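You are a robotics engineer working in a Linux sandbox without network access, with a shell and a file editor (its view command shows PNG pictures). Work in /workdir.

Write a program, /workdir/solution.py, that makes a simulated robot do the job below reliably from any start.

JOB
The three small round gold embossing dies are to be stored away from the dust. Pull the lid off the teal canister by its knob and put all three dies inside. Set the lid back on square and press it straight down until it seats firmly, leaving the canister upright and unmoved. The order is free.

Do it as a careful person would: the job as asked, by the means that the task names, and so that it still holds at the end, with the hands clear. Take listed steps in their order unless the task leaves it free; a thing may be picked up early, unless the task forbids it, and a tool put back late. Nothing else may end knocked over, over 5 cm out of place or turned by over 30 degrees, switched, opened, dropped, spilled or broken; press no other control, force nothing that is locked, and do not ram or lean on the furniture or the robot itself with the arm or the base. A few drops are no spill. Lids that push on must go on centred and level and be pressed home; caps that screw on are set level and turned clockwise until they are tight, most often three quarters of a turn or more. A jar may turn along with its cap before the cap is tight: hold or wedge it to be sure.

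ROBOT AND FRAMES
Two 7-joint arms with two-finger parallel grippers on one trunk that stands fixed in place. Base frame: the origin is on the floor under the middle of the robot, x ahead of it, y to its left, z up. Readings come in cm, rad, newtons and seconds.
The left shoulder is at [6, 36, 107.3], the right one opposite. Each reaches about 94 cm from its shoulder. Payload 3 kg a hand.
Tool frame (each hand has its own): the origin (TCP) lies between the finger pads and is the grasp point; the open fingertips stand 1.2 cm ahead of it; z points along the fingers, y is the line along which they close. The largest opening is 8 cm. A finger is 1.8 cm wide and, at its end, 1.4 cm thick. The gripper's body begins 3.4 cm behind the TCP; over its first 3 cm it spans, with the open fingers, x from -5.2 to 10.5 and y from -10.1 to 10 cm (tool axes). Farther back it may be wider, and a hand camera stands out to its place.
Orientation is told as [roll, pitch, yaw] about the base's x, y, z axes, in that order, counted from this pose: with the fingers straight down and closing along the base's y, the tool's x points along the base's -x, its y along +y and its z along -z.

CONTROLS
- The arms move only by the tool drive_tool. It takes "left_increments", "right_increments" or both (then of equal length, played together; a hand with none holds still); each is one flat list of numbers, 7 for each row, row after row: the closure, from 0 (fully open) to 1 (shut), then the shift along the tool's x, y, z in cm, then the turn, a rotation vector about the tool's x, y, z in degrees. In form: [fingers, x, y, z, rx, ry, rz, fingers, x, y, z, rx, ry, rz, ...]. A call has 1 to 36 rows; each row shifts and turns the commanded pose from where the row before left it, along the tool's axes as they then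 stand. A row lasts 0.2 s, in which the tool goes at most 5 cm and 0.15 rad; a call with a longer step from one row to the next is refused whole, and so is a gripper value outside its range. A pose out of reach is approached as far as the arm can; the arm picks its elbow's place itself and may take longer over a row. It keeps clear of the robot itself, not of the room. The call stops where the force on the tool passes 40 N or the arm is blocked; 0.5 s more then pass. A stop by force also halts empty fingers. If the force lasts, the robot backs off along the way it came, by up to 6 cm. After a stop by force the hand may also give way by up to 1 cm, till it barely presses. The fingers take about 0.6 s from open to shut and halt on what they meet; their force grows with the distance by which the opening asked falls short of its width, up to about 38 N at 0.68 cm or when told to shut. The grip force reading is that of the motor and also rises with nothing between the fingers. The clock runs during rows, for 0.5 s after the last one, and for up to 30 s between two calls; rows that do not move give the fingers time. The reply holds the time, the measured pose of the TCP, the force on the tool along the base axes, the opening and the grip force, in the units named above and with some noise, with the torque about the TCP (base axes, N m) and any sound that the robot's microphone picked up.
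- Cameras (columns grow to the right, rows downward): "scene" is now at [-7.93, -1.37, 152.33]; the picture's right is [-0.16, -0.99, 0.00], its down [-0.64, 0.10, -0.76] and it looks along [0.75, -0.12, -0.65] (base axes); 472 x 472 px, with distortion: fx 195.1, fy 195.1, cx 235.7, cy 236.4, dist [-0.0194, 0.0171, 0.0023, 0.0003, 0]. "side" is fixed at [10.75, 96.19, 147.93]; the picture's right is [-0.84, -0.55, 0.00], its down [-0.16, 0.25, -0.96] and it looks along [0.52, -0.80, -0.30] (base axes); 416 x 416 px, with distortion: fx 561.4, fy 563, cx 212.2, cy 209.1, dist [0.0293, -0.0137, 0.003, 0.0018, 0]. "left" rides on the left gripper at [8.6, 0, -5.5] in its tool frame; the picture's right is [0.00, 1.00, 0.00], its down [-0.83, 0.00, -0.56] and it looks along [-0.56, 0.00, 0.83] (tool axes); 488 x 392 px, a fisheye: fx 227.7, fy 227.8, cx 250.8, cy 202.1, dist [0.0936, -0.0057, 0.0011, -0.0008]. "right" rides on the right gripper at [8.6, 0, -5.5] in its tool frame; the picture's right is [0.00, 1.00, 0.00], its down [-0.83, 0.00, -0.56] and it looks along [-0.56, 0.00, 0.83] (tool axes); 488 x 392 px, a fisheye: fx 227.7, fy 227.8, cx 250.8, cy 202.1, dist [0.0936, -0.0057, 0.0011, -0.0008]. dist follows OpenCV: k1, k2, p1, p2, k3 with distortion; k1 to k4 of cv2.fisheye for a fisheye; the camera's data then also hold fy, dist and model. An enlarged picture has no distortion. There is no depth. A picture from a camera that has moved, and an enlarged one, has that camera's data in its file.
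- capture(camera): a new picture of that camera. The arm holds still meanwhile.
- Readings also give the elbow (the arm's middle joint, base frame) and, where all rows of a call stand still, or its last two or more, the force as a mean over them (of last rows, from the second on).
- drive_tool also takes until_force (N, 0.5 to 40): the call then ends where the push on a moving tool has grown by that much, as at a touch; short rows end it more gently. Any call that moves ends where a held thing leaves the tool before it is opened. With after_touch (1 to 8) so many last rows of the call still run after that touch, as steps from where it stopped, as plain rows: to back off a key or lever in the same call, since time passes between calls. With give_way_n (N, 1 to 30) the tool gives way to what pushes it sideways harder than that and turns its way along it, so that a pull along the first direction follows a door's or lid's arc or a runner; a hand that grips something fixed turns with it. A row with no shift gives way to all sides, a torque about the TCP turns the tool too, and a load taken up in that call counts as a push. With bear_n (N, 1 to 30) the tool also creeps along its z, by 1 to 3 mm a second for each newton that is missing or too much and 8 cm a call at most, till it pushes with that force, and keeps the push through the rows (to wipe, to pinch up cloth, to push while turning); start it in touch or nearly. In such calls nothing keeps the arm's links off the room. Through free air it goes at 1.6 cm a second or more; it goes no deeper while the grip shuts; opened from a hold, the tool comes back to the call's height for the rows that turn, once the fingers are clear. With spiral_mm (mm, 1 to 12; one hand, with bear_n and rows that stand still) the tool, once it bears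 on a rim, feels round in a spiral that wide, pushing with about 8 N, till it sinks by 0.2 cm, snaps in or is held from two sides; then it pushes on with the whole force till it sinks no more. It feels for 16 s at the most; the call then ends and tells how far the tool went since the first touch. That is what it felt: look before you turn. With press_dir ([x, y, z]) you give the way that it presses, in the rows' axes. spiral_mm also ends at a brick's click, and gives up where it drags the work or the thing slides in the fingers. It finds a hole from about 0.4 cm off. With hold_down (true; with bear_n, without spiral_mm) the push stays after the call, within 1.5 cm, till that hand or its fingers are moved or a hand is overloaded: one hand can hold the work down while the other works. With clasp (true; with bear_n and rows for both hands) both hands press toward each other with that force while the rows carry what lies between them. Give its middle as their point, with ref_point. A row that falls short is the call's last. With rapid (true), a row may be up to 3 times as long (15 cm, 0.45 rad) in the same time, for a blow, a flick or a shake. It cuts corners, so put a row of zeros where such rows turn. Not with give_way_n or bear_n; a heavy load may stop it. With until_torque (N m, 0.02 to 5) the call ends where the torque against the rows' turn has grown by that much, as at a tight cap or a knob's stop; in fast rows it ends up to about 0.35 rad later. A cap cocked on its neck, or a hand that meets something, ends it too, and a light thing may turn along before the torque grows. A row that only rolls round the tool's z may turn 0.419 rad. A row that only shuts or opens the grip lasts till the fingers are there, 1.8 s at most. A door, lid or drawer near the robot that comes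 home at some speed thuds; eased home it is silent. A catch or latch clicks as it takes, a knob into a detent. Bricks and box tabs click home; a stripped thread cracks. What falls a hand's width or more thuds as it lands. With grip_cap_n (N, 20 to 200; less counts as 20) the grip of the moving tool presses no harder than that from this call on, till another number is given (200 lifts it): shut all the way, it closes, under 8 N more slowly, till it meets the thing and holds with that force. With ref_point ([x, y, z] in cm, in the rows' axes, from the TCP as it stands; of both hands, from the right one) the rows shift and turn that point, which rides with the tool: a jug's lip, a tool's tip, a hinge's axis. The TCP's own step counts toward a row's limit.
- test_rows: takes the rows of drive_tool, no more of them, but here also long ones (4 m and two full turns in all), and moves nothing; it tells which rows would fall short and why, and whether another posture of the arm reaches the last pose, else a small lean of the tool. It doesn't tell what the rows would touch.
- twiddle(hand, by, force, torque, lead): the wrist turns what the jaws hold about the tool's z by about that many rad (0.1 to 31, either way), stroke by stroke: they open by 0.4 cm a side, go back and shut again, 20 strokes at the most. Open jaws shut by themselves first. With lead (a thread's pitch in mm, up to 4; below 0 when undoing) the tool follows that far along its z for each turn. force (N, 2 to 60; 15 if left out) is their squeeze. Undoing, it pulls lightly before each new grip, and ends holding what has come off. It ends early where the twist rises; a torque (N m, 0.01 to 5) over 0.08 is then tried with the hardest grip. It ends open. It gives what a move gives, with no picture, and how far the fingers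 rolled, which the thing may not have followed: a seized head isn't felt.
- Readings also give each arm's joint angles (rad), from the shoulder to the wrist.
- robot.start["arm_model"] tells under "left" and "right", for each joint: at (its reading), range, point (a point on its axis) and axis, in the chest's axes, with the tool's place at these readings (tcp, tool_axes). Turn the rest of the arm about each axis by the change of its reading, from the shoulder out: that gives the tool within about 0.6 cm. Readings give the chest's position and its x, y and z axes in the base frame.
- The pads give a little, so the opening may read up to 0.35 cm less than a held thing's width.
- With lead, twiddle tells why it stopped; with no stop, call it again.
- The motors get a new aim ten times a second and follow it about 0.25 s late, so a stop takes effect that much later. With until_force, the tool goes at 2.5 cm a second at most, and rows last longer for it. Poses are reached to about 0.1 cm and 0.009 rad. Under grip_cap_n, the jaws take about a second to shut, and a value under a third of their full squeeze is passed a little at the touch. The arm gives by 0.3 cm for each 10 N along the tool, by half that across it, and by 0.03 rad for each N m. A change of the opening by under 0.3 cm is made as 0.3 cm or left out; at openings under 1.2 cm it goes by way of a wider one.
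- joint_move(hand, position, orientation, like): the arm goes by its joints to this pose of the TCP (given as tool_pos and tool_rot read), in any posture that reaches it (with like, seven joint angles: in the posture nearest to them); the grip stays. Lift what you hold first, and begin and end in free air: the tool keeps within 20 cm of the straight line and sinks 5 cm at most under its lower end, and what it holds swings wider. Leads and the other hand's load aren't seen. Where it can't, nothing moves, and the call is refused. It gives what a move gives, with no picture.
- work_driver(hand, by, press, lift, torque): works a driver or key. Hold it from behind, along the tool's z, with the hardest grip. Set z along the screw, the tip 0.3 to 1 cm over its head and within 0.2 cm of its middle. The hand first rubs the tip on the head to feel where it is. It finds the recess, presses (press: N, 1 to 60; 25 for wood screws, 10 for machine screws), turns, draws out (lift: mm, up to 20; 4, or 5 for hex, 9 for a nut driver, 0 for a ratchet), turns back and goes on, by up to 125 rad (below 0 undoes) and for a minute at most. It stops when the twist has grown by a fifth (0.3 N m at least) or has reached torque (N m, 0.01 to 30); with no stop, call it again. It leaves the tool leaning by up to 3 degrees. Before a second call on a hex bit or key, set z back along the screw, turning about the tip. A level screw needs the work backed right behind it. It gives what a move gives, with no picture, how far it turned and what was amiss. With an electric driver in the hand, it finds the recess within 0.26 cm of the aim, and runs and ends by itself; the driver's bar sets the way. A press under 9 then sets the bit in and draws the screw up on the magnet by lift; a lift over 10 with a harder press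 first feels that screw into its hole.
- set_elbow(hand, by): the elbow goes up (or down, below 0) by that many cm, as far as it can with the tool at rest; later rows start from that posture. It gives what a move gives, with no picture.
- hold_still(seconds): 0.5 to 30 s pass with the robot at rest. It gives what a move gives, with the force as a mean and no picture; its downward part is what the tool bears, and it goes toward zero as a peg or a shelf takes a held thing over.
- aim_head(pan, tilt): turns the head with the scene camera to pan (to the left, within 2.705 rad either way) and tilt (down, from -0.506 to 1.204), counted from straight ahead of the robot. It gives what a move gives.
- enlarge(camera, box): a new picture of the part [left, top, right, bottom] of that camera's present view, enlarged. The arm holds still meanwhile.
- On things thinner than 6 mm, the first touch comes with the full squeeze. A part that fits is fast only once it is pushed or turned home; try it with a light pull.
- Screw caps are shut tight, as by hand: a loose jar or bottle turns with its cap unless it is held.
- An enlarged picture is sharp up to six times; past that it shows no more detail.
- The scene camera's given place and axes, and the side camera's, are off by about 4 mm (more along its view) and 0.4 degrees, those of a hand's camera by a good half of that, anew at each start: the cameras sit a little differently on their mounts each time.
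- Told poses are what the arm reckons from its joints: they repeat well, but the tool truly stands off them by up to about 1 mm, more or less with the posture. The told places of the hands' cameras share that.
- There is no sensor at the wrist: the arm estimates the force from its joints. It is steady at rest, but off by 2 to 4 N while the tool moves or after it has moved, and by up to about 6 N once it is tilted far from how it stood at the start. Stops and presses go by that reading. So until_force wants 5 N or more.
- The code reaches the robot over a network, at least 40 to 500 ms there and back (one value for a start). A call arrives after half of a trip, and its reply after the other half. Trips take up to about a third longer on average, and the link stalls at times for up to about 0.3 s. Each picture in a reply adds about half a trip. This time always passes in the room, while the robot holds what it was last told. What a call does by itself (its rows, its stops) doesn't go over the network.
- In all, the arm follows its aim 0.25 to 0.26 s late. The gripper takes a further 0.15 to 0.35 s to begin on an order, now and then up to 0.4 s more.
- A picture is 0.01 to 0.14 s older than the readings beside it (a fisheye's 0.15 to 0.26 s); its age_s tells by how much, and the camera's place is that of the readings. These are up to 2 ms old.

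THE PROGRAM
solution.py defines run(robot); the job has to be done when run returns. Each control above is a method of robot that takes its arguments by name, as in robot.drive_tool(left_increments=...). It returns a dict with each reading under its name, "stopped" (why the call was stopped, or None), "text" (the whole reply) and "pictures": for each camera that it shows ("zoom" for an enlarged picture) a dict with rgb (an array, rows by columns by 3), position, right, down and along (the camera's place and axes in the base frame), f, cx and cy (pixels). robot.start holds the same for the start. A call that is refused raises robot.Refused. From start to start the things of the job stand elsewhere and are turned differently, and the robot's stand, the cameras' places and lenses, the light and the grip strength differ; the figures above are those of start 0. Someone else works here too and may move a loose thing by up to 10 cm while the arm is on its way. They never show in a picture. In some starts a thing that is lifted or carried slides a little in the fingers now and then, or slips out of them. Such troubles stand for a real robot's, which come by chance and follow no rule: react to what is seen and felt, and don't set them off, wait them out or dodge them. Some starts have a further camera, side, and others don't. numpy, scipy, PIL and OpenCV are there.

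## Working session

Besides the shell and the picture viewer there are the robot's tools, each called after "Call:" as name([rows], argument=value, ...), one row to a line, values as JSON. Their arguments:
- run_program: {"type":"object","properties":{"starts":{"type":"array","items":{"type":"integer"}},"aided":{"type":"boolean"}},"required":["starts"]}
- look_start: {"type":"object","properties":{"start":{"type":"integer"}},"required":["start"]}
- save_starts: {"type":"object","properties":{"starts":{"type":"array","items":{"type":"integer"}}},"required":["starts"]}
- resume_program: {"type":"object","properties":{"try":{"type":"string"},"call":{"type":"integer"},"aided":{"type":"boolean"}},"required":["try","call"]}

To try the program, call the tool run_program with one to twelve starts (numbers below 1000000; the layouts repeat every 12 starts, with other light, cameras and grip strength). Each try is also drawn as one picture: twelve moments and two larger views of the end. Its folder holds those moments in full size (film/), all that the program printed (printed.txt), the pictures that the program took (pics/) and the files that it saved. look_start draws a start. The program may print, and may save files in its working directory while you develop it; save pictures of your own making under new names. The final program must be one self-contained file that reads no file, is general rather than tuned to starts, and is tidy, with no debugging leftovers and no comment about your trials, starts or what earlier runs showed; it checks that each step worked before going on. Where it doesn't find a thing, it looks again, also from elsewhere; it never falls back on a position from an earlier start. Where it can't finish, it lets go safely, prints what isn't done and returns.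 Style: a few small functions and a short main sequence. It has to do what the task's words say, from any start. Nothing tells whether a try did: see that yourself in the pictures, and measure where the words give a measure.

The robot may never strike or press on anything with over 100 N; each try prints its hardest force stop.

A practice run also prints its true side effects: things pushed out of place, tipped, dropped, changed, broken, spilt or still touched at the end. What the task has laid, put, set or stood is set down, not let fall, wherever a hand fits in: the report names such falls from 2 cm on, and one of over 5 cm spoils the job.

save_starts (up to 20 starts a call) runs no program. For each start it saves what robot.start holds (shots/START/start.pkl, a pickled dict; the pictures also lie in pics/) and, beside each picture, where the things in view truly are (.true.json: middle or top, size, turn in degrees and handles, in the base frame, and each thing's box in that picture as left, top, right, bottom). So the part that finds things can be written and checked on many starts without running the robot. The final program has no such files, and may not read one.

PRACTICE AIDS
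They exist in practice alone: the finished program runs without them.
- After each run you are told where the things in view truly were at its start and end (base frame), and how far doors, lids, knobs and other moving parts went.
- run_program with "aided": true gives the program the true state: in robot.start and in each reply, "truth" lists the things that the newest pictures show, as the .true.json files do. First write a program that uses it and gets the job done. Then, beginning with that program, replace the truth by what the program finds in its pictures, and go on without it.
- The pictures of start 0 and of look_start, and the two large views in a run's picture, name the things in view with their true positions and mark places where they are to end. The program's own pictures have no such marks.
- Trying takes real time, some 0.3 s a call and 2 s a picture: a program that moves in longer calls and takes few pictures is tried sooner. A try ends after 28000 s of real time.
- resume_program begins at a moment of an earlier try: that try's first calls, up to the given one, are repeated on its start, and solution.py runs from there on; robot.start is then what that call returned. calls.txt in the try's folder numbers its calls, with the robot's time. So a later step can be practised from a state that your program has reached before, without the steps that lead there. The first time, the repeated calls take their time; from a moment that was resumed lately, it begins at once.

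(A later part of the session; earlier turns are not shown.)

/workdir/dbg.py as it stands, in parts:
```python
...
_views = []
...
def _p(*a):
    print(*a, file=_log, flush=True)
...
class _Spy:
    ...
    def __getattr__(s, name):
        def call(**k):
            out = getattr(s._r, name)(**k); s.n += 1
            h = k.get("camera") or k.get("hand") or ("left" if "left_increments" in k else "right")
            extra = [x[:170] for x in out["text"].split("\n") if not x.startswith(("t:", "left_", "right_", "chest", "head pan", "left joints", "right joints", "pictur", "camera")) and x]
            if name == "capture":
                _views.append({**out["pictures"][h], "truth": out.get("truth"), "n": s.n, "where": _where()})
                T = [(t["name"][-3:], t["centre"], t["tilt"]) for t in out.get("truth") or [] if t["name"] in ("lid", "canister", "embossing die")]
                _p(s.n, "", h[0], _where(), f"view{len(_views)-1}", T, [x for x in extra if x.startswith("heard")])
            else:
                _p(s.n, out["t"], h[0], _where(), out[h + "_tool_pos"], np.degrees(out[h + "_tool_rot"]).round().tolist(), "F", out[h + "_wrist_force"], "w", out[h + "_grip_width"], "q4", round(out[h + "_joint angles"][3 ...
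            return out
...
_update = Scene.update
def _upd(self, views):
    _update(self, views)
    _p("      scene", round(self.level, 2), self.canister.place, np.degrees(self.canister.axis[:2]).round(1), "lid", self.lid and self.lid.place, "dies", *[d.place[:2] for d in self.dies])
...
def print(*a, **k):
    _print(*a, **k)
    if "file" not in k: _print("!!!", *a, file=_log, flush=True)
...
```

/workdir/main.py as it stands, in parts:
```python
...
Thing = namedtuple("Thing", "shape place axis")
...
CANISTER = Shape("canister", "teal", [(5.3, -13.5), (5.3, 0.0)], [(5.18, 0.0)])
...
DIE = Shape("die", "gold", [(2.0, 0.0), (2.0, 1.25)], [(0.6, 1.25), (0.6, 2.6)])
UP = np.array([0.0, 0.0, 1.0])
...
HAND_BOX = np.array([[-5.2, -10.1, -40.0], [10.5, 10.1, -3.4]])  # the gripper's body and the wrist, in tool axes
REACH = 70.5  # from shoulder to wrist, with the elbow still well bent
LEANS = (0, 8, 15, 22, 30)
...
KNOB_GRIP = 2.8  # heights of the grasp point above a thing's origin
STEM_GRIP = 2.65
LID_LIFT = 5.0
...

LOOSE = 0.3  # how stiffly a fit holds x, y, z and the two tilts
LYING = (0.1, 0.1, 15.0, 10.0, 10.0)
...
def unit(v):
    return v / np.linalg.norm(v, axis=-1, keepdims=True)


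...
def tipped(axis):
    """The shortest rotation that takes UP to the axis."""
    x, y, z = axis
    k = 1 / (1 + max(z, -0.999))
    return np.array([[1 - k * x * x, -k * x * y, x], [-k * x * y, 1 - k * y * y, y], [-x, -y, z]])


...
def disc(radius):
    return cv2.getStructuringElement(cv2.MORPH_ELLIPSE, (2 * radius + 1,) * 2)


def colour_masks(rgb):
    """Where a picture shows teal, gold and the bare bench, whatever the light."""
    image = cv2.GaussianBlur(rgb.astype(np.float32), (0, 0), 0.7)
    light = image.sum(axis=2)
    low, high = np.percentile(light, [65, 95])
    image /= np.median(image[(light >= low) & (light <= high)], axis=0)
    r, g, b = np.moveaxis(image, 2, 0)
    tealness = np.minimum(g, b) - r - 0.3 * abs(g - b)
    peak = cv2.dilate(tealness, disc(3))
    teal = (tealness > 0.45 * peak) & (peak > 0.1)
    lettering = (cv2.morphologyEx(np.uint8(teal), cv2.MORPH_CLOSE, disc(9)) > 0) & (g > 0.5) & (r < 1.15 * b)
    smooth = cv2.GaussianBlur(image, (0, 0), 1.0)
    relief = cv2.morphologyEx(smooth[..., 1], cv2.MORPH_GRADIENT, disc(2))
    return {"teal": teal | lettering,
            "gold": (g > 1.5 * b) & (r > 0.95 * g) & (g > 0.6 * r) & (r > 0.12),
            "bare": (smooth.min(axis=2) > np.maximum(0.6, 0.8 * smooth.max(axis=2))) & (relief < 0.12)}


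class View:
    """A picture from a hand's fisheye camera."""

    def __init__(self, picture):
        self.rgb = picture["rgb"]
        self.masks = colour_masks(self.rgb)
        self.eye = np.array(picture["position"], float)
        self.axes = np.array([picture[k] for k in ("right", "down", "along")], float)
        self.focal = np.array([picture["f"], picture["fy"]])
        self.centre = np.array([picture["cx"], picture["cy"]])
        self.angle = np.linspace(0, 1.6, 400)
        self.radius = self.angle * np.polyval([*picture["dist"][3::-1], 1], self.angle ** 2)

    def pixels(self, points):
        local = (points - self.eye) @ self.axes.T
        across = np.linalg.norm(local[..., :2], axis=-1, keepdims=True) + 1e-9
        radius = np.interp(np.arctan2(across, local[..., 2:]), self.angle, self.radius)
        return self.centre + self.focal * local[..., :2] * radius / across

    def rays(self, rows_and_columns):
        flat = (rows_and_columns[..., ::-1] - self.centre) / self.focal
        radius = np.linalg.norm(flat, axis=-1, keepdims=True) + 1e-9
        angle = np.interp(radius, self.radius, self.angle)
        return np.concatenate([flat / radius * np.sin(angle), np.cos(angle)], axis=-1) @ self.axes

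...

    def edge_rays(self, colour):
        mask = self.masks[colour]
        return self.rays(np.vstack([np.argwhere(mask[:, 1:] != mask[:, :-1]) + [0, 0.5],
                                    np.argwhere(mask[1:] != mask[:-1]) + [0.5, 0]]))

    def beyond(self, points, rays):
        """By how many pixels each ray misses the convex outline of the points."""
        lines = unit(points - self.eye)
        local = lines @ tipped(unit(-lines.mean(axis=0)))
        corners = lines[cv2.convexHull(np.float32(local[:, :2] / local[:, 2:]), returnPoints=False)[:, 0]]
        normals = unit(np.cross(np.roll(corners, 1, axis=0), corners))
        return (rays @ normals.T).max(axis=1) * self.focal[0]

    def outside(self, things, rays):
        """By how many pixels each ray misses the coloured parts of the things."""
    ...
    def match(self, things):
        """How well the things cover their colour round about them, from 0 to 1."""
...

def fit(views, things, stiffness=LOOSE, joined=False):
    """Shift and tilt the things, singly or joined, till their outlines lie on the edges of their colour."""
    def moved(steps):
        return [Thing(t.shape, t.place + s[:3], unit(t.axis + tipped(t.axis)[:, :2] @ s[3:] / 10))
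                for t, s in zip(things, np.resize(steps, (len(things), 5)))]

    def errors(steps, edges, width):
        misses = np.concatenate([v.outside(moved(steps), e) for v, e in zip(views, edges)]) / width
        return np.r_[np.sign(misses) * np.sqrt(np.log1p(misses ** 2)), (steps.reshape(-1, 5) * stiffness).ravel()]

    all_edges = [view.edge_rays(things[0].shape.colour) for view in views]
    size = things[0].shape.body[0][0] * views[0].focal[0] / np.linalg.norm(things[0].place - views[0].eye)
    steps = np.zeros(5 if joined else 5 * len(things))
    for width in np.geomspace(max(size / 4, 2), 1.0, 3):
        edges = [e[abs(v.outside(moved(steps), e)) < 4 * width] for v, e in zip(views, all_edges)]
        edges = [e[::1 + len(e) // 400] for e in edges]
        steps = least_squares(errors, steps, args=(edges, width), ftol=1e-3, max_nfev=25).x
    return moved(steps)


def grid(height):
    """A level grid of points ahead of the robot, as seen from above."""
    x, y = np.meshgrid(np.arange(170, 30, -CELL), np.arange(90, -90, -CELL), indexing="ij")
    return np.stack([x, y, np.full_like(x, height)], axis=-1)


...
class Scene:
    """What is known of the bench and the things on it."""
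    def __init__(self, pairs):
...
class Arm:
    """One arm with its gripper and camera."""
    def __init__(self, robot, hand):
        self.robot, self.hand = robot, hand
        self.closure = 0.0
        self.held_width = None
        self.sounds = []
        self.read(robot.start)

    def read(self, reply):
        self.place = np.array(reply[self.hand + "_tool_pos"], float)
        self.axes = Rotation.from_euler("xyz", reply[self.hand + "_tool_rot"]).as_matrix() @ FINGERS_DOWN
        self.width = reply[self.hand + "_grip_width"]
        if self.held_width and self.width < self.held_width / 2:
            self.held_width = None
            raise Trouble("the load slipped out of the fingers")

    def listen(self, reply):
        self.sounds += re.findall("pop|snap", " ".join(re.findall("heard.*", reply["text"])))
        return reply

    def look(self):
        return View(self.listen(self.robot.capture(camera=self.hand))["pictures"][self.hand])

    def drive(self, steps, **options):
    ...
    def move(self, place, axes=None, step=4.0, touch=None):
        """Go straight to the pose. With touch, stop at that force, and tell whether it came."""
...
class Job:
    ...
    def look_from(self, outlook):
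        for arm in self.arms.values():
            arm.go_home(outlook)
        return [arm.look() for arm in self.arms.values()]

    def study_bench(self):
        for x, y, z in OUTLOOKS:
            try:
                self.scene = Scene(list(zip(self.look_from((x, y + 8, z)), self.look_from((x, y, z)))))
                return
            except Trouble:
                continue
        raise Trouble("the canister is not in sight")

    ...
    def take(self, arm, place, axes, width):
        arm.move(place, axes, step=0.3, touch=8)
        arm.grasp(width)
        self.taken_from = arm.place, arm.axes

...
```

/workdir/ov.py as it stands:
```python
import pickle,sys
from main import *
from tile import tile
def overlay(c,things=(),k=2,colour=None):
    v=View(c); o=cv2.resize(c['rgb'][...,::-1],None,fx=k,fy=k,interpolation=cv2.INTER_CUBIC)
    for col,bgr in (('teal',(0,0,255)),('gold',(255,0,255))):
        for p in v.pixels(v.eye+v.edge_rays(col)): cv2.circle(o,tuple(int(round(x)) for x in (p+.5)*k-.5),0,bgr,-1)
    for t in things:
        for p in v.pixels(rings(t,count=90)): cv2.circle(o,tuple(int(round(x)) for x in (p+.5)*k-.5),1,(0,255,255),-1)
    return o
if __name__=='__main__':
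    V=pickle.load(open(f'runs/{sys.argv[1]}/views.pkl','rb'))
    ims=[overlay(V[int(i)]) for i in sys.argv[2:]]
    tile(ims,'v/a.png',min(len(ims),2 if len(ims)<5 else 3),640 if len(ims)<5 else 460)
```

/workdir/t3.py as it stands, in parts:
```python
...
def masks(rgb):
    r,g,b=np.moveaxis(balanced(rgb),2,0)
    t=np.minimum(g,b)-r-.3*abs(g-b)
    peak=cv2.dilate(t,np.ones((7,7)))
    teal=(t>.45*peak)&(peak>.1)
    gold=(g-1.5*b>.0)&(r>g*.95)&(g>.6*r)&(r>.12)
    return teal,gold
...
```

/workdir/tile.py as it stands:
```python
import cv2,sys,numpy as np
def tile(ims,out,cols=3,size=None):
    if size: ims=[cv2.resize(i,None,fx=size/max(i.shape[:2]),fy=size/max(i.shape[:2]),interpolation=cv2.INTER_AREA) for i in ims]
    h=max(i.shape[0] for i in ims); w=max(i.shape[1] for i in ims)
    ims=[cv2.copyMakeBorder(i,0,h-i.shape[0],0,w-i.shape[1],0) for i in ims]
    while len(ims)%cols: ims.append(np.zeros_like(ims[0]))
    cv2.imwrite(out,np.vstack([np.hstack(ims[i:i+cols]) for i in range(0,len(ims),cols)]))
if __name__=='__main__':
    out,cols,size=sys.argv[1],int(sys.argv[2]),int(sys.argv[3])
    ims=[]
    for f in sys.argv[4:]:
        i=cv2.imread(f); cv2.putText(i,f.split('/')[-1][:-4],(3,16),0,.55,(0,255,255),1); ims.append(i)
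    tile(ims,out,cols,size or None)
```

```bash
cd /workdir && python3 - <<'EOF'
s=open('main.py').read()
def rep(a,b,n=1):
    global s
    assert s.count(a)>=1,a
    s=s.replace(a,b) if n==0 else s.replace(a,b,n)
def between(a,b,new):
    global s
    i=s.index(a); j=s.index(b,i); s=s[:i]+new+s[j:]
between('def colour_masks','class View','''def disc_placeholder(): pass
''')
rep('def disc_placeholder(): pass\n','''def over_half(strength, least):
    """Where a colour has about half the strength that it has close by, which is at its true edge."""
    peak = cv2.dilate(strength, disc(3))
    return (strength > 0.45 * peak) & (peak > least)


def colour_masks(rgb):
    """Where a picture shows teal, gold, black and the bare bench, whatever the light."""
    image = cv2.GaussianBlur(rgb.astype(np.float32), (0, 0), 0.7)
    light = image.sum(axis=2)
    low, high = np.percentile(light, [65, 95])
    image /= np.median(image[(light >= low) & (light <= high)], axis=0)
    r, g, b = np.moveaxis(image, 2, 0)
    teal = over_half(np.minimum(g, b) - r - 0.3 * abs(g - b), 0.1)
    lettering = (cv2.morphologyEx(np.uint8(teal), cv2.MORPH_CLOSE, disc(9)) > 0) & (g > 0.5) & (r < 1.15 * b)
    gold = (g > 1.5 * b) & (r > 0.95 * g) & (g > 0.6 * r) & (r > 0.12)
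    gold |= (cv2.dilate(np.uint8(gold), disc(2)) > 0) & over_half((r + g) / 2 - b, 0.1)
    smooth = cv2.GaussianBlur(image, (0, 0), 1.0)
    relief = cv2.morphologyEx(smooth[..., 1], cv2.MORPH_GRADIENT, disc(2))
    bare = (smooth.min(axis=2) > np.maximum(0.6, 0.8 * smooth.max(axis=2))) & (relief < 0.12)
    return {"teal": teal | lettering, "gold": gold, "black": image.mean(axis=2) < 0.42, "bare": bare}


''')
rep('''    def edge_rays(self, colour):
        mask = self.masks[colour]
''','''    def edge_rays(self, mask):
''')
between('def fit(views','def grid(height','''def settle(misses, edge_sets, stiffness, widest):
    """The steps that bring outlines onto edges, heeding ever nearer edges only. Strays count for little."""
    def errors(steps, edges, width):
        scaled = np.concatenate(misses(steps, edges)) / width
        return np.r_[np.sign(scaled) * np.sqrt(np.log1p(scaled ** 2)), steps * stiffness]

    steps = np.zeros(len(stiffness))
    for width in np.geomspace(widest, 1.0, 3):
        edges = [rays[abs(miss) < 3.5 * width] for rays, miss in zip(edge_sets, misses(steps, edge_sets))]
        edges = [rays[::1 + len(rays) // 400] for rays in edges]
        steps = least_squares(errors, steps, args=(edges, width), ftol=1e-3, max_nfev=25).x
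    return steps


def fit(views, things, stiffness=LOOSE, joined=False):
    """Shift and tilt the things, singly or joined, till their outlines lie on the edges of their colour."""
    def moved(steps):
        return [Thing(t.shape, t.place + s[:3], unit(t.axis + tipped(t.axis)[:, :2] @ s[3:] / 10))
                for t, s in zip(things, np.resize(steps, (len(things), 5)))]

    def misses(steps, edge_sets):
        return [view.outside(moved(steps), rays) for view, rays in zip(views, edge_sets)]

    shape, distance = things[0].shape, np.linalg.norm(things[0].place - views[0].eye)
    edge_sets = [view.edge_rays(view.masks[shape.colour]) for view in views]
    widest = np.clip(shape.body[0][0] * views[0].focal[0] / distance / 4, 2, 8)
    return moved(settle(misses, edge_sets, np.tile(stiffness, 1 if joined else len(things)), widest))


''')
rep('LOOSE = 0.3 ','LOOSE = (1.0, 1.0, 1.0, 2.0, 2.0) ')
rep('STEM_GRIP = 2.65','STEM_GRIP = 2.8')
rep('REACH = 70.5','PAD = np.array([(x, y, z) for x in (-0.83, 0.83) for y in (4.03, 4.92) for z in (-0.5, 1.0)])  # with the jaws open\nREACH = 70.5')
rep('''    def __init__(self, picture):''','''    def __init__(self, picture, shift=0.0):''')
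rep('np.array(picture["position"], float)','np.array(picture["position"], float) + shift')
rep('''        self.sounds = []
''','''        self.sounds = []
        self.mount = np.zeros(3)
''')
rep('''        return View(self.listen(self.robot.capture(camera=self.hand))["pictures"][self.hand])
''','''        picture = self.listen(self.robot.capture(camera=self.hand))["pictures"][self.hand]
        return View(picture, self.axes @ self.mount)

    def calibrate(self, views):
        """Correct the camera's place on its mount, and the views, by where they show the open finger pads."""
        def misses(shift, edge_sets):
            pads = [self.place + (PAD * [1, side, 1] - shift) @ self.axes.T for side in (-1, 1)]
            return [np.min([views[-1].beyond(pad, rays) for pad in pads], axis=0) for rays in edge_sets]

        black = np.all([view.masks["black"] for view in views], axis=0)
        shift = settle(misses, [views[-1].edge_rays(black)], np.full(3, 4.0), 4)
        self.mount += shift
        for view in views:
            view.eye += self.axes @ shift
''')
rep('''            try:
                self.scene = Scene(list(zip(self.look_from((x, y + 8, z)), self.look_from((x, y, z)))))
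''','''            pairs = list(zip(self.look_from((x, y + 8, z)), self.look_from((x, y, z))))
            for arm, pair in zip(self.arms.values(), pairs):
                arm.calibrate(pair)
            try:
                self.scene = Scene(pairs)
''')
rep("arm.move(place, axes, step=0.3, touch=8)","arm.move(place, axes, step=0.2, touch=8)")
open('main.py','w').write(s)
o=open('ov.py').read().replace("v.edge_rays(col)","v.edge_rays(v.masks[col])"); open('ov.py','w').write(o)
d=open('dbg.py').read()
d=d.replace('''"camera")) and x]''','''"camera", "stops so far")) and x]''')
d=d.replace('''def _upd(self, views):''','''_look = Arm.look
def _lk(self):
    v = _look(self); _views[-1]["position"] = v.eye; return v
Arm.look = _lk
_cal = Arm.calibrate
def _cl(self, views):
    _cal(self, views); _p("      mount", self.hand, self.mount)
Arm.calibrate = _cl
def _upd(self, views):''')
open('dbg.py','w').write(d)
EOF
cat > t10.py <<'EOF'
from ov import *
np.set_printoptions(precision=2,suppress=True,linewidth=200)
V=pickle.load(open('runs/014_start26/views.pkl','rb'))
AX=np.array([-np.sin(np.radians(7)),0,np.cos(np.radians(7))])
for i,c in enumerate(V):
    v=View(c)
    if c['where']=='store_die>look':
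        d=min((np.array(t['centre'])-[0,0,1.3] for t in c['truth'] if t['name']=='embossing die'),key=lambda p:np.linalg.norm(v.pixels(p)-[250,170]))
        for st in (LYING,(.1,.1,.1,10,10)):
            f=fit([v],[Thing(DIE,d+[.5,.4,0],UP)],st); print(i,f[0].place-d,round(v.match(f),2),end=' | ')
        print()
    if 'canister_stays' in c['where']:
        T=[t for t in c['truth'] if t['name']=='canister'][0]; p=np.array(T['centre'])+6.75*AX
        print(i,*[fit([v],[Thing(CANISTER,p+o,AX)])[0].place-p for o in([0,0,.7],[-1,.5,1],[1.5,-1,-1],[-2.5,1,0])])
EOF
python3 t10.py; python3 t7.py 2>&1 | tail -1
```

```text
11 [ 0.38 -0.06 -0.15] 0.88 | 11 [ 0.75 -0.16 -1.41] 0.95 | 
12 [ 0.59 -0.05 -0.59] 0.91 | 12 [ 0.7  -0.07 -0.77] 0.91 | 
13 [ 0.33  0.08 -0.27] [ 0.33  0.08 -0.26] [ 0.34  0.08 -0.3 ] [ 0.34  0.08 -0.27]
14 [0.31 0.08 0.73] [ 0.31  0.11 -0.21] [ 0.31  0.11 -0.21] [-1.43  0.7  -0.18]
17 [0.5 0.4 0. ] 0.0 | 17 [0.5 0.4 0. ] 0.0 | 
18 [ 0.51  0.3  -0.48] 0.92 | 18 [ 0.63  0.37 -0.65] 0.92 | 
21 [0.5 0.4 0. ] 0.0 | 21 [0.5 0.4 0. ] 0.0 | 
22 [ 0.51  0.13 -0.48] 0.93 | 22 [ 0.66  0.16 -0.67] 0.93 | 
23 [ 0.34  0.12 -0.3 ] [ 0.34  0.12 -0.3 ] [ 0.36  0.13 -0.34] [ 0.35  0.13 -0.31]
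24 [ 0.36  0.13 -0.31] [ 0.36  0.13 -0.3 ] [ 0.39  0.13 -0.41] [ 0.36  0.13 -0.31]
25 [ 0.29  0.17 -0.22] [ 0.29  0.17 -0.22] [ 0.29  0.17 -0.22] [-1.57  0.78 -0.15]
28 [-0.05  0.07 -0.11] 0.82 | 28 [ 0.12 -0.55 -1.31] 0.86 | 
29 [-0.   -0.21 -0.49] 0.91 | 29 [ 0.05 -0.38 -0.65] 0.91 | 
30 [-0.11 -0.15 -0.28] [-0.11 -0.15 -0.28] [-0.1  -0.15 -0.3 ] [-0.11 -0.15 -0.28]
31 [ 0.64  0.06 -0.18] [ 0.62  0.04 -0.15] [ 0.72  0.12 -0.28] [ 0.62  0.05 -0.16]
32 [-0.09 -0.19 -0.25] [-0.09 -0.19 -0.25] [-0.08 -0.19 -0.26] [-0.09 -0.19 -0.25]
33 [ 0.54 -0.01 -0.11] [ 0.51 -0.03 -0.08] [ 0.6   0.03 -0.19] [ 0.51 -0.03 -0.08]
34 [-0.08 -0.17 -0.16] [-0.09 -0.18  0.2 ] [-0.08 -0.17 -0.16] [-0.08 -0.17 -0.16]
AttributeError: 'numpy.float64' object has no attribute 'eye'
```

```bash
cd /workdir && wc -l main.py && sed -n 1,380p main.py
```

```text
736 main.py
"""Store the three embossing dies in the teal canister and press its lid shut.

Lengths are in cm and in the base frame. Things are found in the hand cameras by fitting the outlines of their
round shapes to colour edges, and are looked at again right before each touch.
"""
import re
from collections import namedtuple

import cv2
import numpy as np
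from scipy import ndimage
from scipy.optimize import least_squares
from scipy.spatial.transform import Rotation

# A shape is its colour and two lists of circles (radius, height): its body, and the part that lacks the colour.
# A seated lid has the same origin as the canister, the middle of the rim.
Shape = namedtuple("Shape", "name colour body gap")
Thing = namedtuple("Thing", "shape place axis")
Grip = namedtuple("Grip", "score hand axes")

CANISTER = Shape("canister", "teal", [(5.3, -13.5), (5.3, 0.0)], [(5.18, 0.0)])
LID = Shape("lid", "teal", [(5.51, -1.36), (5.51, 0.23), (5.15, 0.6)], [(1.16, 2.27), (1.16, 2.84)])
DIE = Shape("die", "gold", [(2.0, 0.0), (2.0, 1.25)], [(0.6, 1.25), (0.6, 2.6)])

UP = np.array([0.0, 0.0, 1.0])
FINGERS_DOWN = np.diag([-1.0, 1.0, -1.0])
SIDES = {"left": 1, "right": -1}
HAND_BOX = np.array([[-5.2, -10.1, -40.0], [10.5, 10.1, -3.4]])  # the gripper's body and the wrist, in tool axes
PAD = np.array([(x, y, z) for x in (-0.83, 0.83) for y in (4.03, 4.92) for z in (-0.5, 1.0)])  # with the jaws open
REACH = 70.5  # from shoulder to wrist, with the elbow still well bent
LEANS = (0, 8, 15, 22, 30)
HOME = (52, 34, 126)  # of the left hand; the right one mirrors it
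OUTLOOKS = (HOME, (58, 17, 126), (56, 50, 128), (42, 22, 132))

KNOB_GRIP = 2.8  # heights of the grasp point above a thing's origin
STEM_GRIP = 2.8
LID_LIFT = 5.0
DIE_COUNT = 3
TRIES = 6

LOOSE = (1.0, 1.0, 1.0, 2.0, 2.0)  # how stiffly a fit holds x, y, z and the two tilts
LYING = (0.1, 0.1, 15.0, 10.0, 10.0)
TOPPLED = (0.1, 0.1, 15.0, 1.0, 1.0)
CELL = 0.25


class Trouble(Exception):
    """A step did not go as planned."""


# ---------------------------------------------------------------- geometry

def unit(v):
    return v / np.linalg.norm(v, axis=-1, keepdims=True)


def degrees_between(a, b):
    return np.degrees(np.arccos(np.clip(a @ b, -1, 1)))


def tipped(axis):
    """The shortest rotation that takes UP to the axis."""
    x, y, z = axis
    k = 1 / (1 + max(z, -0.999))
    return np.array([[1 - k * x * x, -k * x * y, x], [-k * x * y, 1 - k * y * y, y], [-x, -y, z]])


def tool_axes(yaw, lean):
    """Fingers down, leaning forward about their closing line, then turned about the vertical."""
    return Rotation.from_euler("yz", [-lean, yaw], degrees=True).as_matrix() @ FINGERS_DOWN


def rings(thing, circles=None, count=40):
    """Points on a thing's circles, by default all of them."""
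    turn = np.linspace(0, 2 * np.pi, count, endpoint=False)
    local = [np.c_[r * np.cos(turn), r * np.sin(turn), np.full(count, h)]
             for r, h in circles or thing.shape.body + thing.shape.gap]
    return thing.place + np.vstack(local) @ tipped(thing.axis).T


def resting(shape, axis, eye, ray, level):
    """The shape standing on that level with its middle on the ray."""
    probe = Thing(shape, np.zeros(3), axis)
    middle = rings(probe, shape.body).mean(axis=0)
    height = level + middle[2] - rings(probe)[:, 2].min()
    return Thing(shape, eye + ray * (height - eye[2]) / ray[2] - middle, axis)


# ---------------------------------------------------------------- seeing

def disc(radius):
    return cv2.getStructuringElement(cv2.MORPH_ELLIPSE, (2 * radius + 1,) * 2)


def over_half(strength, least):
    """Where a colour has about half the strength that it has close by, which is at its true edge."""
    peak = cv2.dilate(strength, disc(3))
    return (strength > 0.45 * peak) & (peak > least)


def colour_masks(rgb):
    """Where a picture shows teal, gold, black and the bare bench, whatever the light."""
    image = cv2.GaussianBlur(rgb.astype(np.float32), (0, 0), 0.7)
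    light = image.sum(axis=2)
    low, high = np.percentile(light, [65, 95])
    image /= np.median(image[(light >= low) & (light <= high)], axis=0)
    r, g, b = np.moveaxis(image, 2, 0)
    teal = over_half(np.minimum(g, b) - r - 0.3 * abs(g - b), 0.1)
    lettering = (cv2.morphologyEx(np.uint8(teal), cv2.MORPH_CLOSE, disc(9)) > 0) & (g > 0.5) & (r < 1.15 * b)
    gold = (g > 1.5 * b) & (r > 0.95 * g) & (g > 0.6 * r) & (r > 0.12)
    gold |= (cv2.dilate(np.uint8(gold), disc(2)) > 0) & over_half((r + g) / 2 - b, 0.1)
    smooth = cv2.GaussianBlur(image, (0, 0), 1.0)
    relief = cv2.morphologyEx(smooth[..., 1], cv2.MORPH_GRADIENT, disc(2))
    bare = (smooth.min(axis=2) > np.maximum(0.6, 0.8 * smooth.max(axis=2))) & (relief < 0.12)
    return {"teal": teal | lettering, "gold": gold, "black": image.mean(axis=2) < 0.42, "bare": bare}


class View:
    """A picture from a hand's fisheye camera."""

    def __init__(self, picture, shift=0.0):
        self.rgb = picture["rgb"]
        self.masks = colour_masks(self.rgb)
        self.eye = np.array(picture["position"], float) + shift
        self.axes = np.array([picture[k] for k in ("right", "down", "along")], float)
        self.focal = np.array([picture["f"], picture["fy"]])
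        self.centre = np.array([picture["cx"], picture["cy"]])
        self.angle = np.linspace(0, 1.6, 400)
        self.radius = self.angle * np.polyval([*picture["dist"][3::-1], 1], self.angle ** 2)

    def pixels(self, points):
        local = (points - self.eye) @ self.axes.T
        across = np.linalg.norm(local[..., :2], axis=-1, keepdims=True) + 1e-9
        radius = np.interp(np.arctan2(across, local[..., 2:]), self.angle, self.radius)
        return self.centre + self.focal * local[..., :2] * radius / across

    def rays(self, rows_and_columns):
        flat = (rows_and_columns[..., ::-1] - self.centre) / self.focal
        radius = np.linalg.norm(flat, axis=-1, keepdims=True) + 1e-9
        angle = np.interp(radius, self.radius, self.angle)
        return np.concatenate([flat / radius * np.sin(angle), np.cos(angle)], axis=-1) @ self.axes

    def sample(self, image, points):
        """What the image, laid out like this picture, shows at a grid of points."""
        return cv2.remap(np.uint8(image), np.float32(self.pixels(points)), None, cv2.INTER_LINEAR)

    def edge_rays(self, mask):
        return self.rays(np.vstack([np.argwhere(mask[:, 1:] != mask[:, :-1]) + [0, 0.5],
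                                    np.argwhere(mask[1:] != mask[:-1]) + [0.5, 0]]))

    def beyond(self, points, rays):
        """By how many pixels each ray misses the convex outline of the points."""
        lines = unit(points - self.eye)
        local = lines @ tipped(unit(-lines.mean(axis=0)))
        corners = lines[cv2.convexHull(np.float32(local[:, :2] / local[:, 2:]), returnPoints=False)[:, 0]]
        normals = unit(np.cross(np.roll(corners, 1, axis=0), corners))
        return (rays @ normals.T).max(axis=1) * self.focal[0]

    def outside(self, things, rays):
        """By how many pixels each ray misses the coloured parts of the things."""
        misses = []
        for thing in things:
            miss = self.beyond(rings(thing, thing.shape.body), rays)
            if thing.axis @ (self.eye - thing.place) > 0:
                miss = np.maximum(miss, -self.beyond(rings(thing, thing.shape.gap), rays))
            misses.append(miss)
        return np.min(misses, axis=0)

    def match(self, things):
        """How well the things cover their colour round about them, from 0 to 1."""
        mask = self.masks[things[0].shape.colour]
        window = np.zeros(mask.shape, np.uint8)
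        for thing in things:
            cv2.fillConvexPoly(window, cv2.convexHull(np.int32(self.pixels(rings(thing)))), 1)
        spots = np.argwhere(cv2.dilate(window, disc(5)))
        spots = spots[::1 + len(spots) // 5000]
        expected, seen = self.outside(things, self.rays(spots)) < 0, mask[tuple(spots.T)]
        return (expected & seen).sum() / max((expected | seen).sum(), 1)

    def patches(self, shape, known, level):
        """Rays to the patches of the shape's colour that might be it and are no part of the known things."""
        mask = self.masks[shape.colour].copy()
        for thing in known:
            spots = np.argwhere(mask)
            mask[tuple(spots[self.beyond(rings(thing), self.rays(spots)) < 2].T)] = False
        count, labels = cv2.connectedComponents(cv2.dilate(np.uint8(mask), disc(1)))
        for label in range(1, count):
            spots = np.argwhere(mask & (labels == label))
            ray = unit(self.rays(spots).mean(axis=0))
            area = len(spots) * ((self.eye[2] - level) / ray[2] / self.focal[0]) ** 2
            if ray[2] < -0.35 and 0.5 < area / shape.body[0][0] ** 2 < 40:
                yield ray


def settle(misses, edge_sets, stiffness, widest):
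    """The steps that bring outlines onto edges, heeding ever nearer edges only. Strays count for little."""
    def errors(steps, edges, width):
        scaled = np.concatenate(misses(steps, edges)) / width
        return np.r_[np.sign(scaled) * np.sqrt(np.log1p(scaled ** 2)), steps * stiffness]

    steps = np.zeros(len(stiffness))
    for width in np.geomspace(widest, 1.0, 3):
        edges = [rays[abs(miss) < 3.5 * width] for rays, miss in zip(edge_sets, misses(steps, edge_sets))]
        edges = [rays[::1 + len(rays) // 400] for rays in edges]
        steps = least_squares(errors, steps, args=(edges, width), ftol=1e-3, max_nfev=25).x
    return steps


def fit(views, things, stiffness=LOOSE, joined=False):
    """Shift and tilt the things, singly or joined, till their outlines lie on the edges of their colour."""
    def moved(steps):
        return [Thing(t.shape, t.place + s[:3], unit(t.axis + tipped(t.axis)[:, :2] @ s[3:] / 10))
                for t, s in zip(things, np.resize(steps, (len(things), 5)))]

    def misses(steps, edge_sets):
        return [view.outside(moved(steps), rays) for view, rays in zip(views, edge_sets)]

    shape, distance = things[0].shape, np.linalg.norm(things[0].place - views[0].eye)
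    edge_sets = [view.edge_rays(view.masks[shape.colour]) for view in views]
    widest = np.clip(shape.body[0][0] * views[0].focal[0] / distance / 4, 2, 8)
    return moved(settle(misses, edge_sets, np.tile(stiffness, 1 if joined else len(things)), widest))


def grid(height):
    """A level grid of points ahead of the robot, as seen from above."""
    x, y = np.meshgrid(np.arange(170, 30, -CELL), np.arange(90, -90, -CELL), indexing="ij")
    return np.stack([x, y, np.full_like(x, height)], axis=-1)


def stereo_points(views):
    """Points on all that is not bare bench, from two views a short way apart along y."""
    left, right = sorted(views, key=lambda view: -view.eye[1])
    plane = grid(left.eye[2] - 52)
    matcher = cv2.StereoSGBM_create(0, 80, 7, P1=600, P2=4000, disp12MaxDiff=1, uniquenessRatio=12,
                                    speckleWindowSize=150, speckleRange=1, mode=cv2.STEREO_SGBM_MODE_HH)
    shift = matcher.compute(left.sample(left.rgb, plane), right.sample(right.rgb, plane)) / 16 * CELL
    sure = (shift > 0) & (left.sample(~left.masks["bare"], plane) > 0)
    base = left.eye[1] - right.eye[1]
    return left.eye + (plane[sure] - left.eye) * (base / (base + shift[sure]))[:, None]


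def solid_points(points, views):
    """The points thinned to a lattice, without strays and without those through which a view sees the bench."""
    cells, counts = np.unique(np.round(points / 1.5).astype(int), axis=0, return_counts=True)
    clear = np.any([view.sample(view.masks["bare"], cells[None] * 1.5)[0] for view in views], axis=0)
    cells = cells[(counts >= 10) & ~clear]
    lattice = np.zeros(np.ptp(cells, axis=0) + 1, bool)
    lattice[tuple((cells - cells.min(axis=0)).T)] = True
    labels = ndimage.label(lattice, np.ones((3, 3, 3)))[0][lattice]
    return cells[np.bincount(labels)[labels] >= 25] * 1.5


class Scene:
    """What is known of the bench and the things on it."""

    def __init__(self, pairs):
        points = np.vstack([stereo_points(pair) for pair in pairs])
        counts, heights = np.histogram(points[:, 2], np.arange(70, 115, 0.5))
        self.level = heights[counts.argmax()]
        self.canister, self.lid, self.dies = None, None, []
        self.views = [pair[-1] for pair in pairs]
        self.find_canister(self.views)
        self.level = rings(self.canister)[:, 2].min()
        apart = np.linalg.norm(np.cross(points - self.canister.place, self.canister.axis), axis=1) > 8
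        self.fixtures = solid_points(points[apart & (points[:, 2] > self.level + 2.5)], self.views)

    def guesses(self, views, shape, known):
        return [resting(shape, UP, view.eye, ray, self.level)
                for view in views for ray in view.patches(shape, known, self.level)]

    def find_canister(self, views, held=()):
        """Find the canister; returns the lid if that lies on it."""
        guesses = self.guesses(views, CANISTER, held) + [self.canister] * bool(self.canister)
        trials = [fit(views, [guess, guess._replace(shape=LID)][:parts], joined=True)
                  for guess in guesses for parts in (1, 2)[:2 - len(held)]]
        scores = [np.mean([view.match([*things, *held]) for view in views]) for things in trials]
        if max(scores, default=0) < 0.65:
            raise Trouble("the canister is not in sight")
        self.canister, *lid = trials[np.argmax(scores)]
        return lid

    def find_loose(self, views, shape, known, least):
        """All things of that shape on the bench, the clearest first."""
        trials = [(view, fit([view], [guess], LYING)[0])
                  for view in views for guess in self.guesses([view], shape, known)]
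        found = []
        for score, thing in sorted(((view.match([t]), t) for view, t in trials), key=lambda pair: -pair[0]):
            if score > least and all(np.linalg.norm(thing.place - other.place) > 3 for other in found):
                found.append(thing)
        return found

    def update(self, views):
        self.views = views
        lids = self.find_canister(views) or self.find_loose(views, LID, [self.canister], 0.6)
        self.lid = lids[0] if lids else None
        self.dies = self.find_loose(views, DIE, [self.canister, *lids[:1]], 0.4)

    def lid_is_on(self):
        return self.lid is not None and self.lid.place[2] > self.canister.place[2] - 4

    def look_at_lid(self, view):
        if self.lid_is_on():
            things = self.canister, lid = fit([view], [self.canister, self.lid])
        else:
            things = lid, = fit([view], [self.lid], LYING)
        if view.match(things) < 0.65 or np.linalg.norm(lid.place - self.lid.place) > 4:
            raise Trouble("the lid is not where it was")
        self.lid = lid
        return lid

    def look_at_die(self, view, die):
        """The die as the view shows it, upright or toppled."""
        trials = fit([view], [die], LYING if die.axis[2] > 0.9 else TOPPLED)
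        if view.match(trials) < 0.8:
            ray = unit(rings(trials[0], DIE.body).mean(axis=0) - view.eye)
            axes = [Rotation.from_euler("yz", [tilt, yaw], degrees=True).apply(UP)
                    for tilt in (90, 137) for yaw in range(0, 360, 60)]
            trials += [fit([view], [resting(DIE, axis, view.eye, ray, self.level)], TOPPLED)[0] for axis in axes]
        best = max(trials, key=lambda trial: view.match([trial]))
        if view.match([best]) < 0.6 or np.linalg.norm(best.place - die.place) > 4:
            raise Trouble("the die is not where it was")
        return best

    def free_spots(self):
        """Places where the lid could lie on bare bench, each with the room round it."""
        plane = grid(self.level)
        room = np.max([cv2.distanceTransform(view.sample(view.masks["bare"], plane), cv2.DIST_L2, 5)
                       for view in self.views], axis=0) * CELL
        plane, room = plane[::8, ::8], room[::8, ::8]
        free = (room > 7) & (np.linalg.norm(plane - self.canister.place, axis=-1) < 55)
        return zip(plane[free] - LID.body[0][1] * UP, room[free])

    def obstacles(self, *exempt):
        things = [t for t in (self.canister, self.lid, *self.dies) if t and t.shape not in exempt]
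        walls = [rings(t, [(5.3, h) for h in (-3, -6, -9)], 16) for t in things if t.shape is CANISTER]
        return np.vstack([self.fixtures, *walls, *[rings(t, count=16) for t in things], [[0, 0, 0]]])


# ---------------------------------------------------------------- planning grips

def from_shoulder(hand, place):
    return place - [6, 36 * SIDES[hand], 107.3]


def stretch(hand, place, axes):
    """How far the wrist would be from the shoulder."""
    arm = from_shoulder(hand, place - 20.7 * axes[:, 2])
    return np.hypot(arm @ axes[:, 2], np.linalg.norm(arm @ axes[:, :2]) - 8.8)


def standoff(scene, place, axes):
    """The place drawn back along the fingers to a height at which a load clears the canister."""
    return place - axes[:, 2] * max(scene.canister.place[2] + 8 - place[2], 0) / -axes[2, 2]


def best_grip(scene, hand, place, axis, lean, obstacles, yaws=None):
    """The turn of the leaning hand that leaves most room and reach at the place; it scores under 0 if none will do."""
    arm = from_shoulder(hand, place)
    bearing = np.degrees(np.arctan2(arm[1], arm[0]))
    turns = range(-90, 91, 15) if yaws is None else [(yaw - bearing + 90) % 180 - 90 for yaw in yaws]
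    grips = [Grip(-100, hand, FINGERS_DOWN)]
    for turn in turns:
        axes = tipped(axis) @ tool_axes(bearing + turn, lean)
        spare = REACH - max(stretch(hand, p, axes) for p in (place, place + 4 * UP, standoff(scene, place, axes)))
        if spare > 0:
            local = (obstacles - place) @ axes
            room = np.maximum(HAND_BOX[0] - local, local - HAND_BOX[1]).max(axis=1).min()
            above = place[2] - scene.level + (HAND_BOX[..., None] * axes[2, :, None]).min(axis=0).sum()
            score = 7 + min(room, 4) + min(spare, 2) - lean / 12 - abs(turn) / 90 - abs(bearing) / 30
            grips.append(Grip(score - 20 * (min(room, above - 1) < 0), hand, axes))
    return max(grips, key=lambda grip: grip.score)


def best_pair(pairs, what):
    """Of pairs of grips for taking and for putting, the one whose weaker grip is best."""
    def worth(pair):
        return 2 * min(pair[0].score, pair[1].score) + max(pair[0].score, pair[1].score)

    pair = max(pairs, key=worth, default=None)
    if pair is None or min(pair[0].score, pair[1].score) < 0:
```

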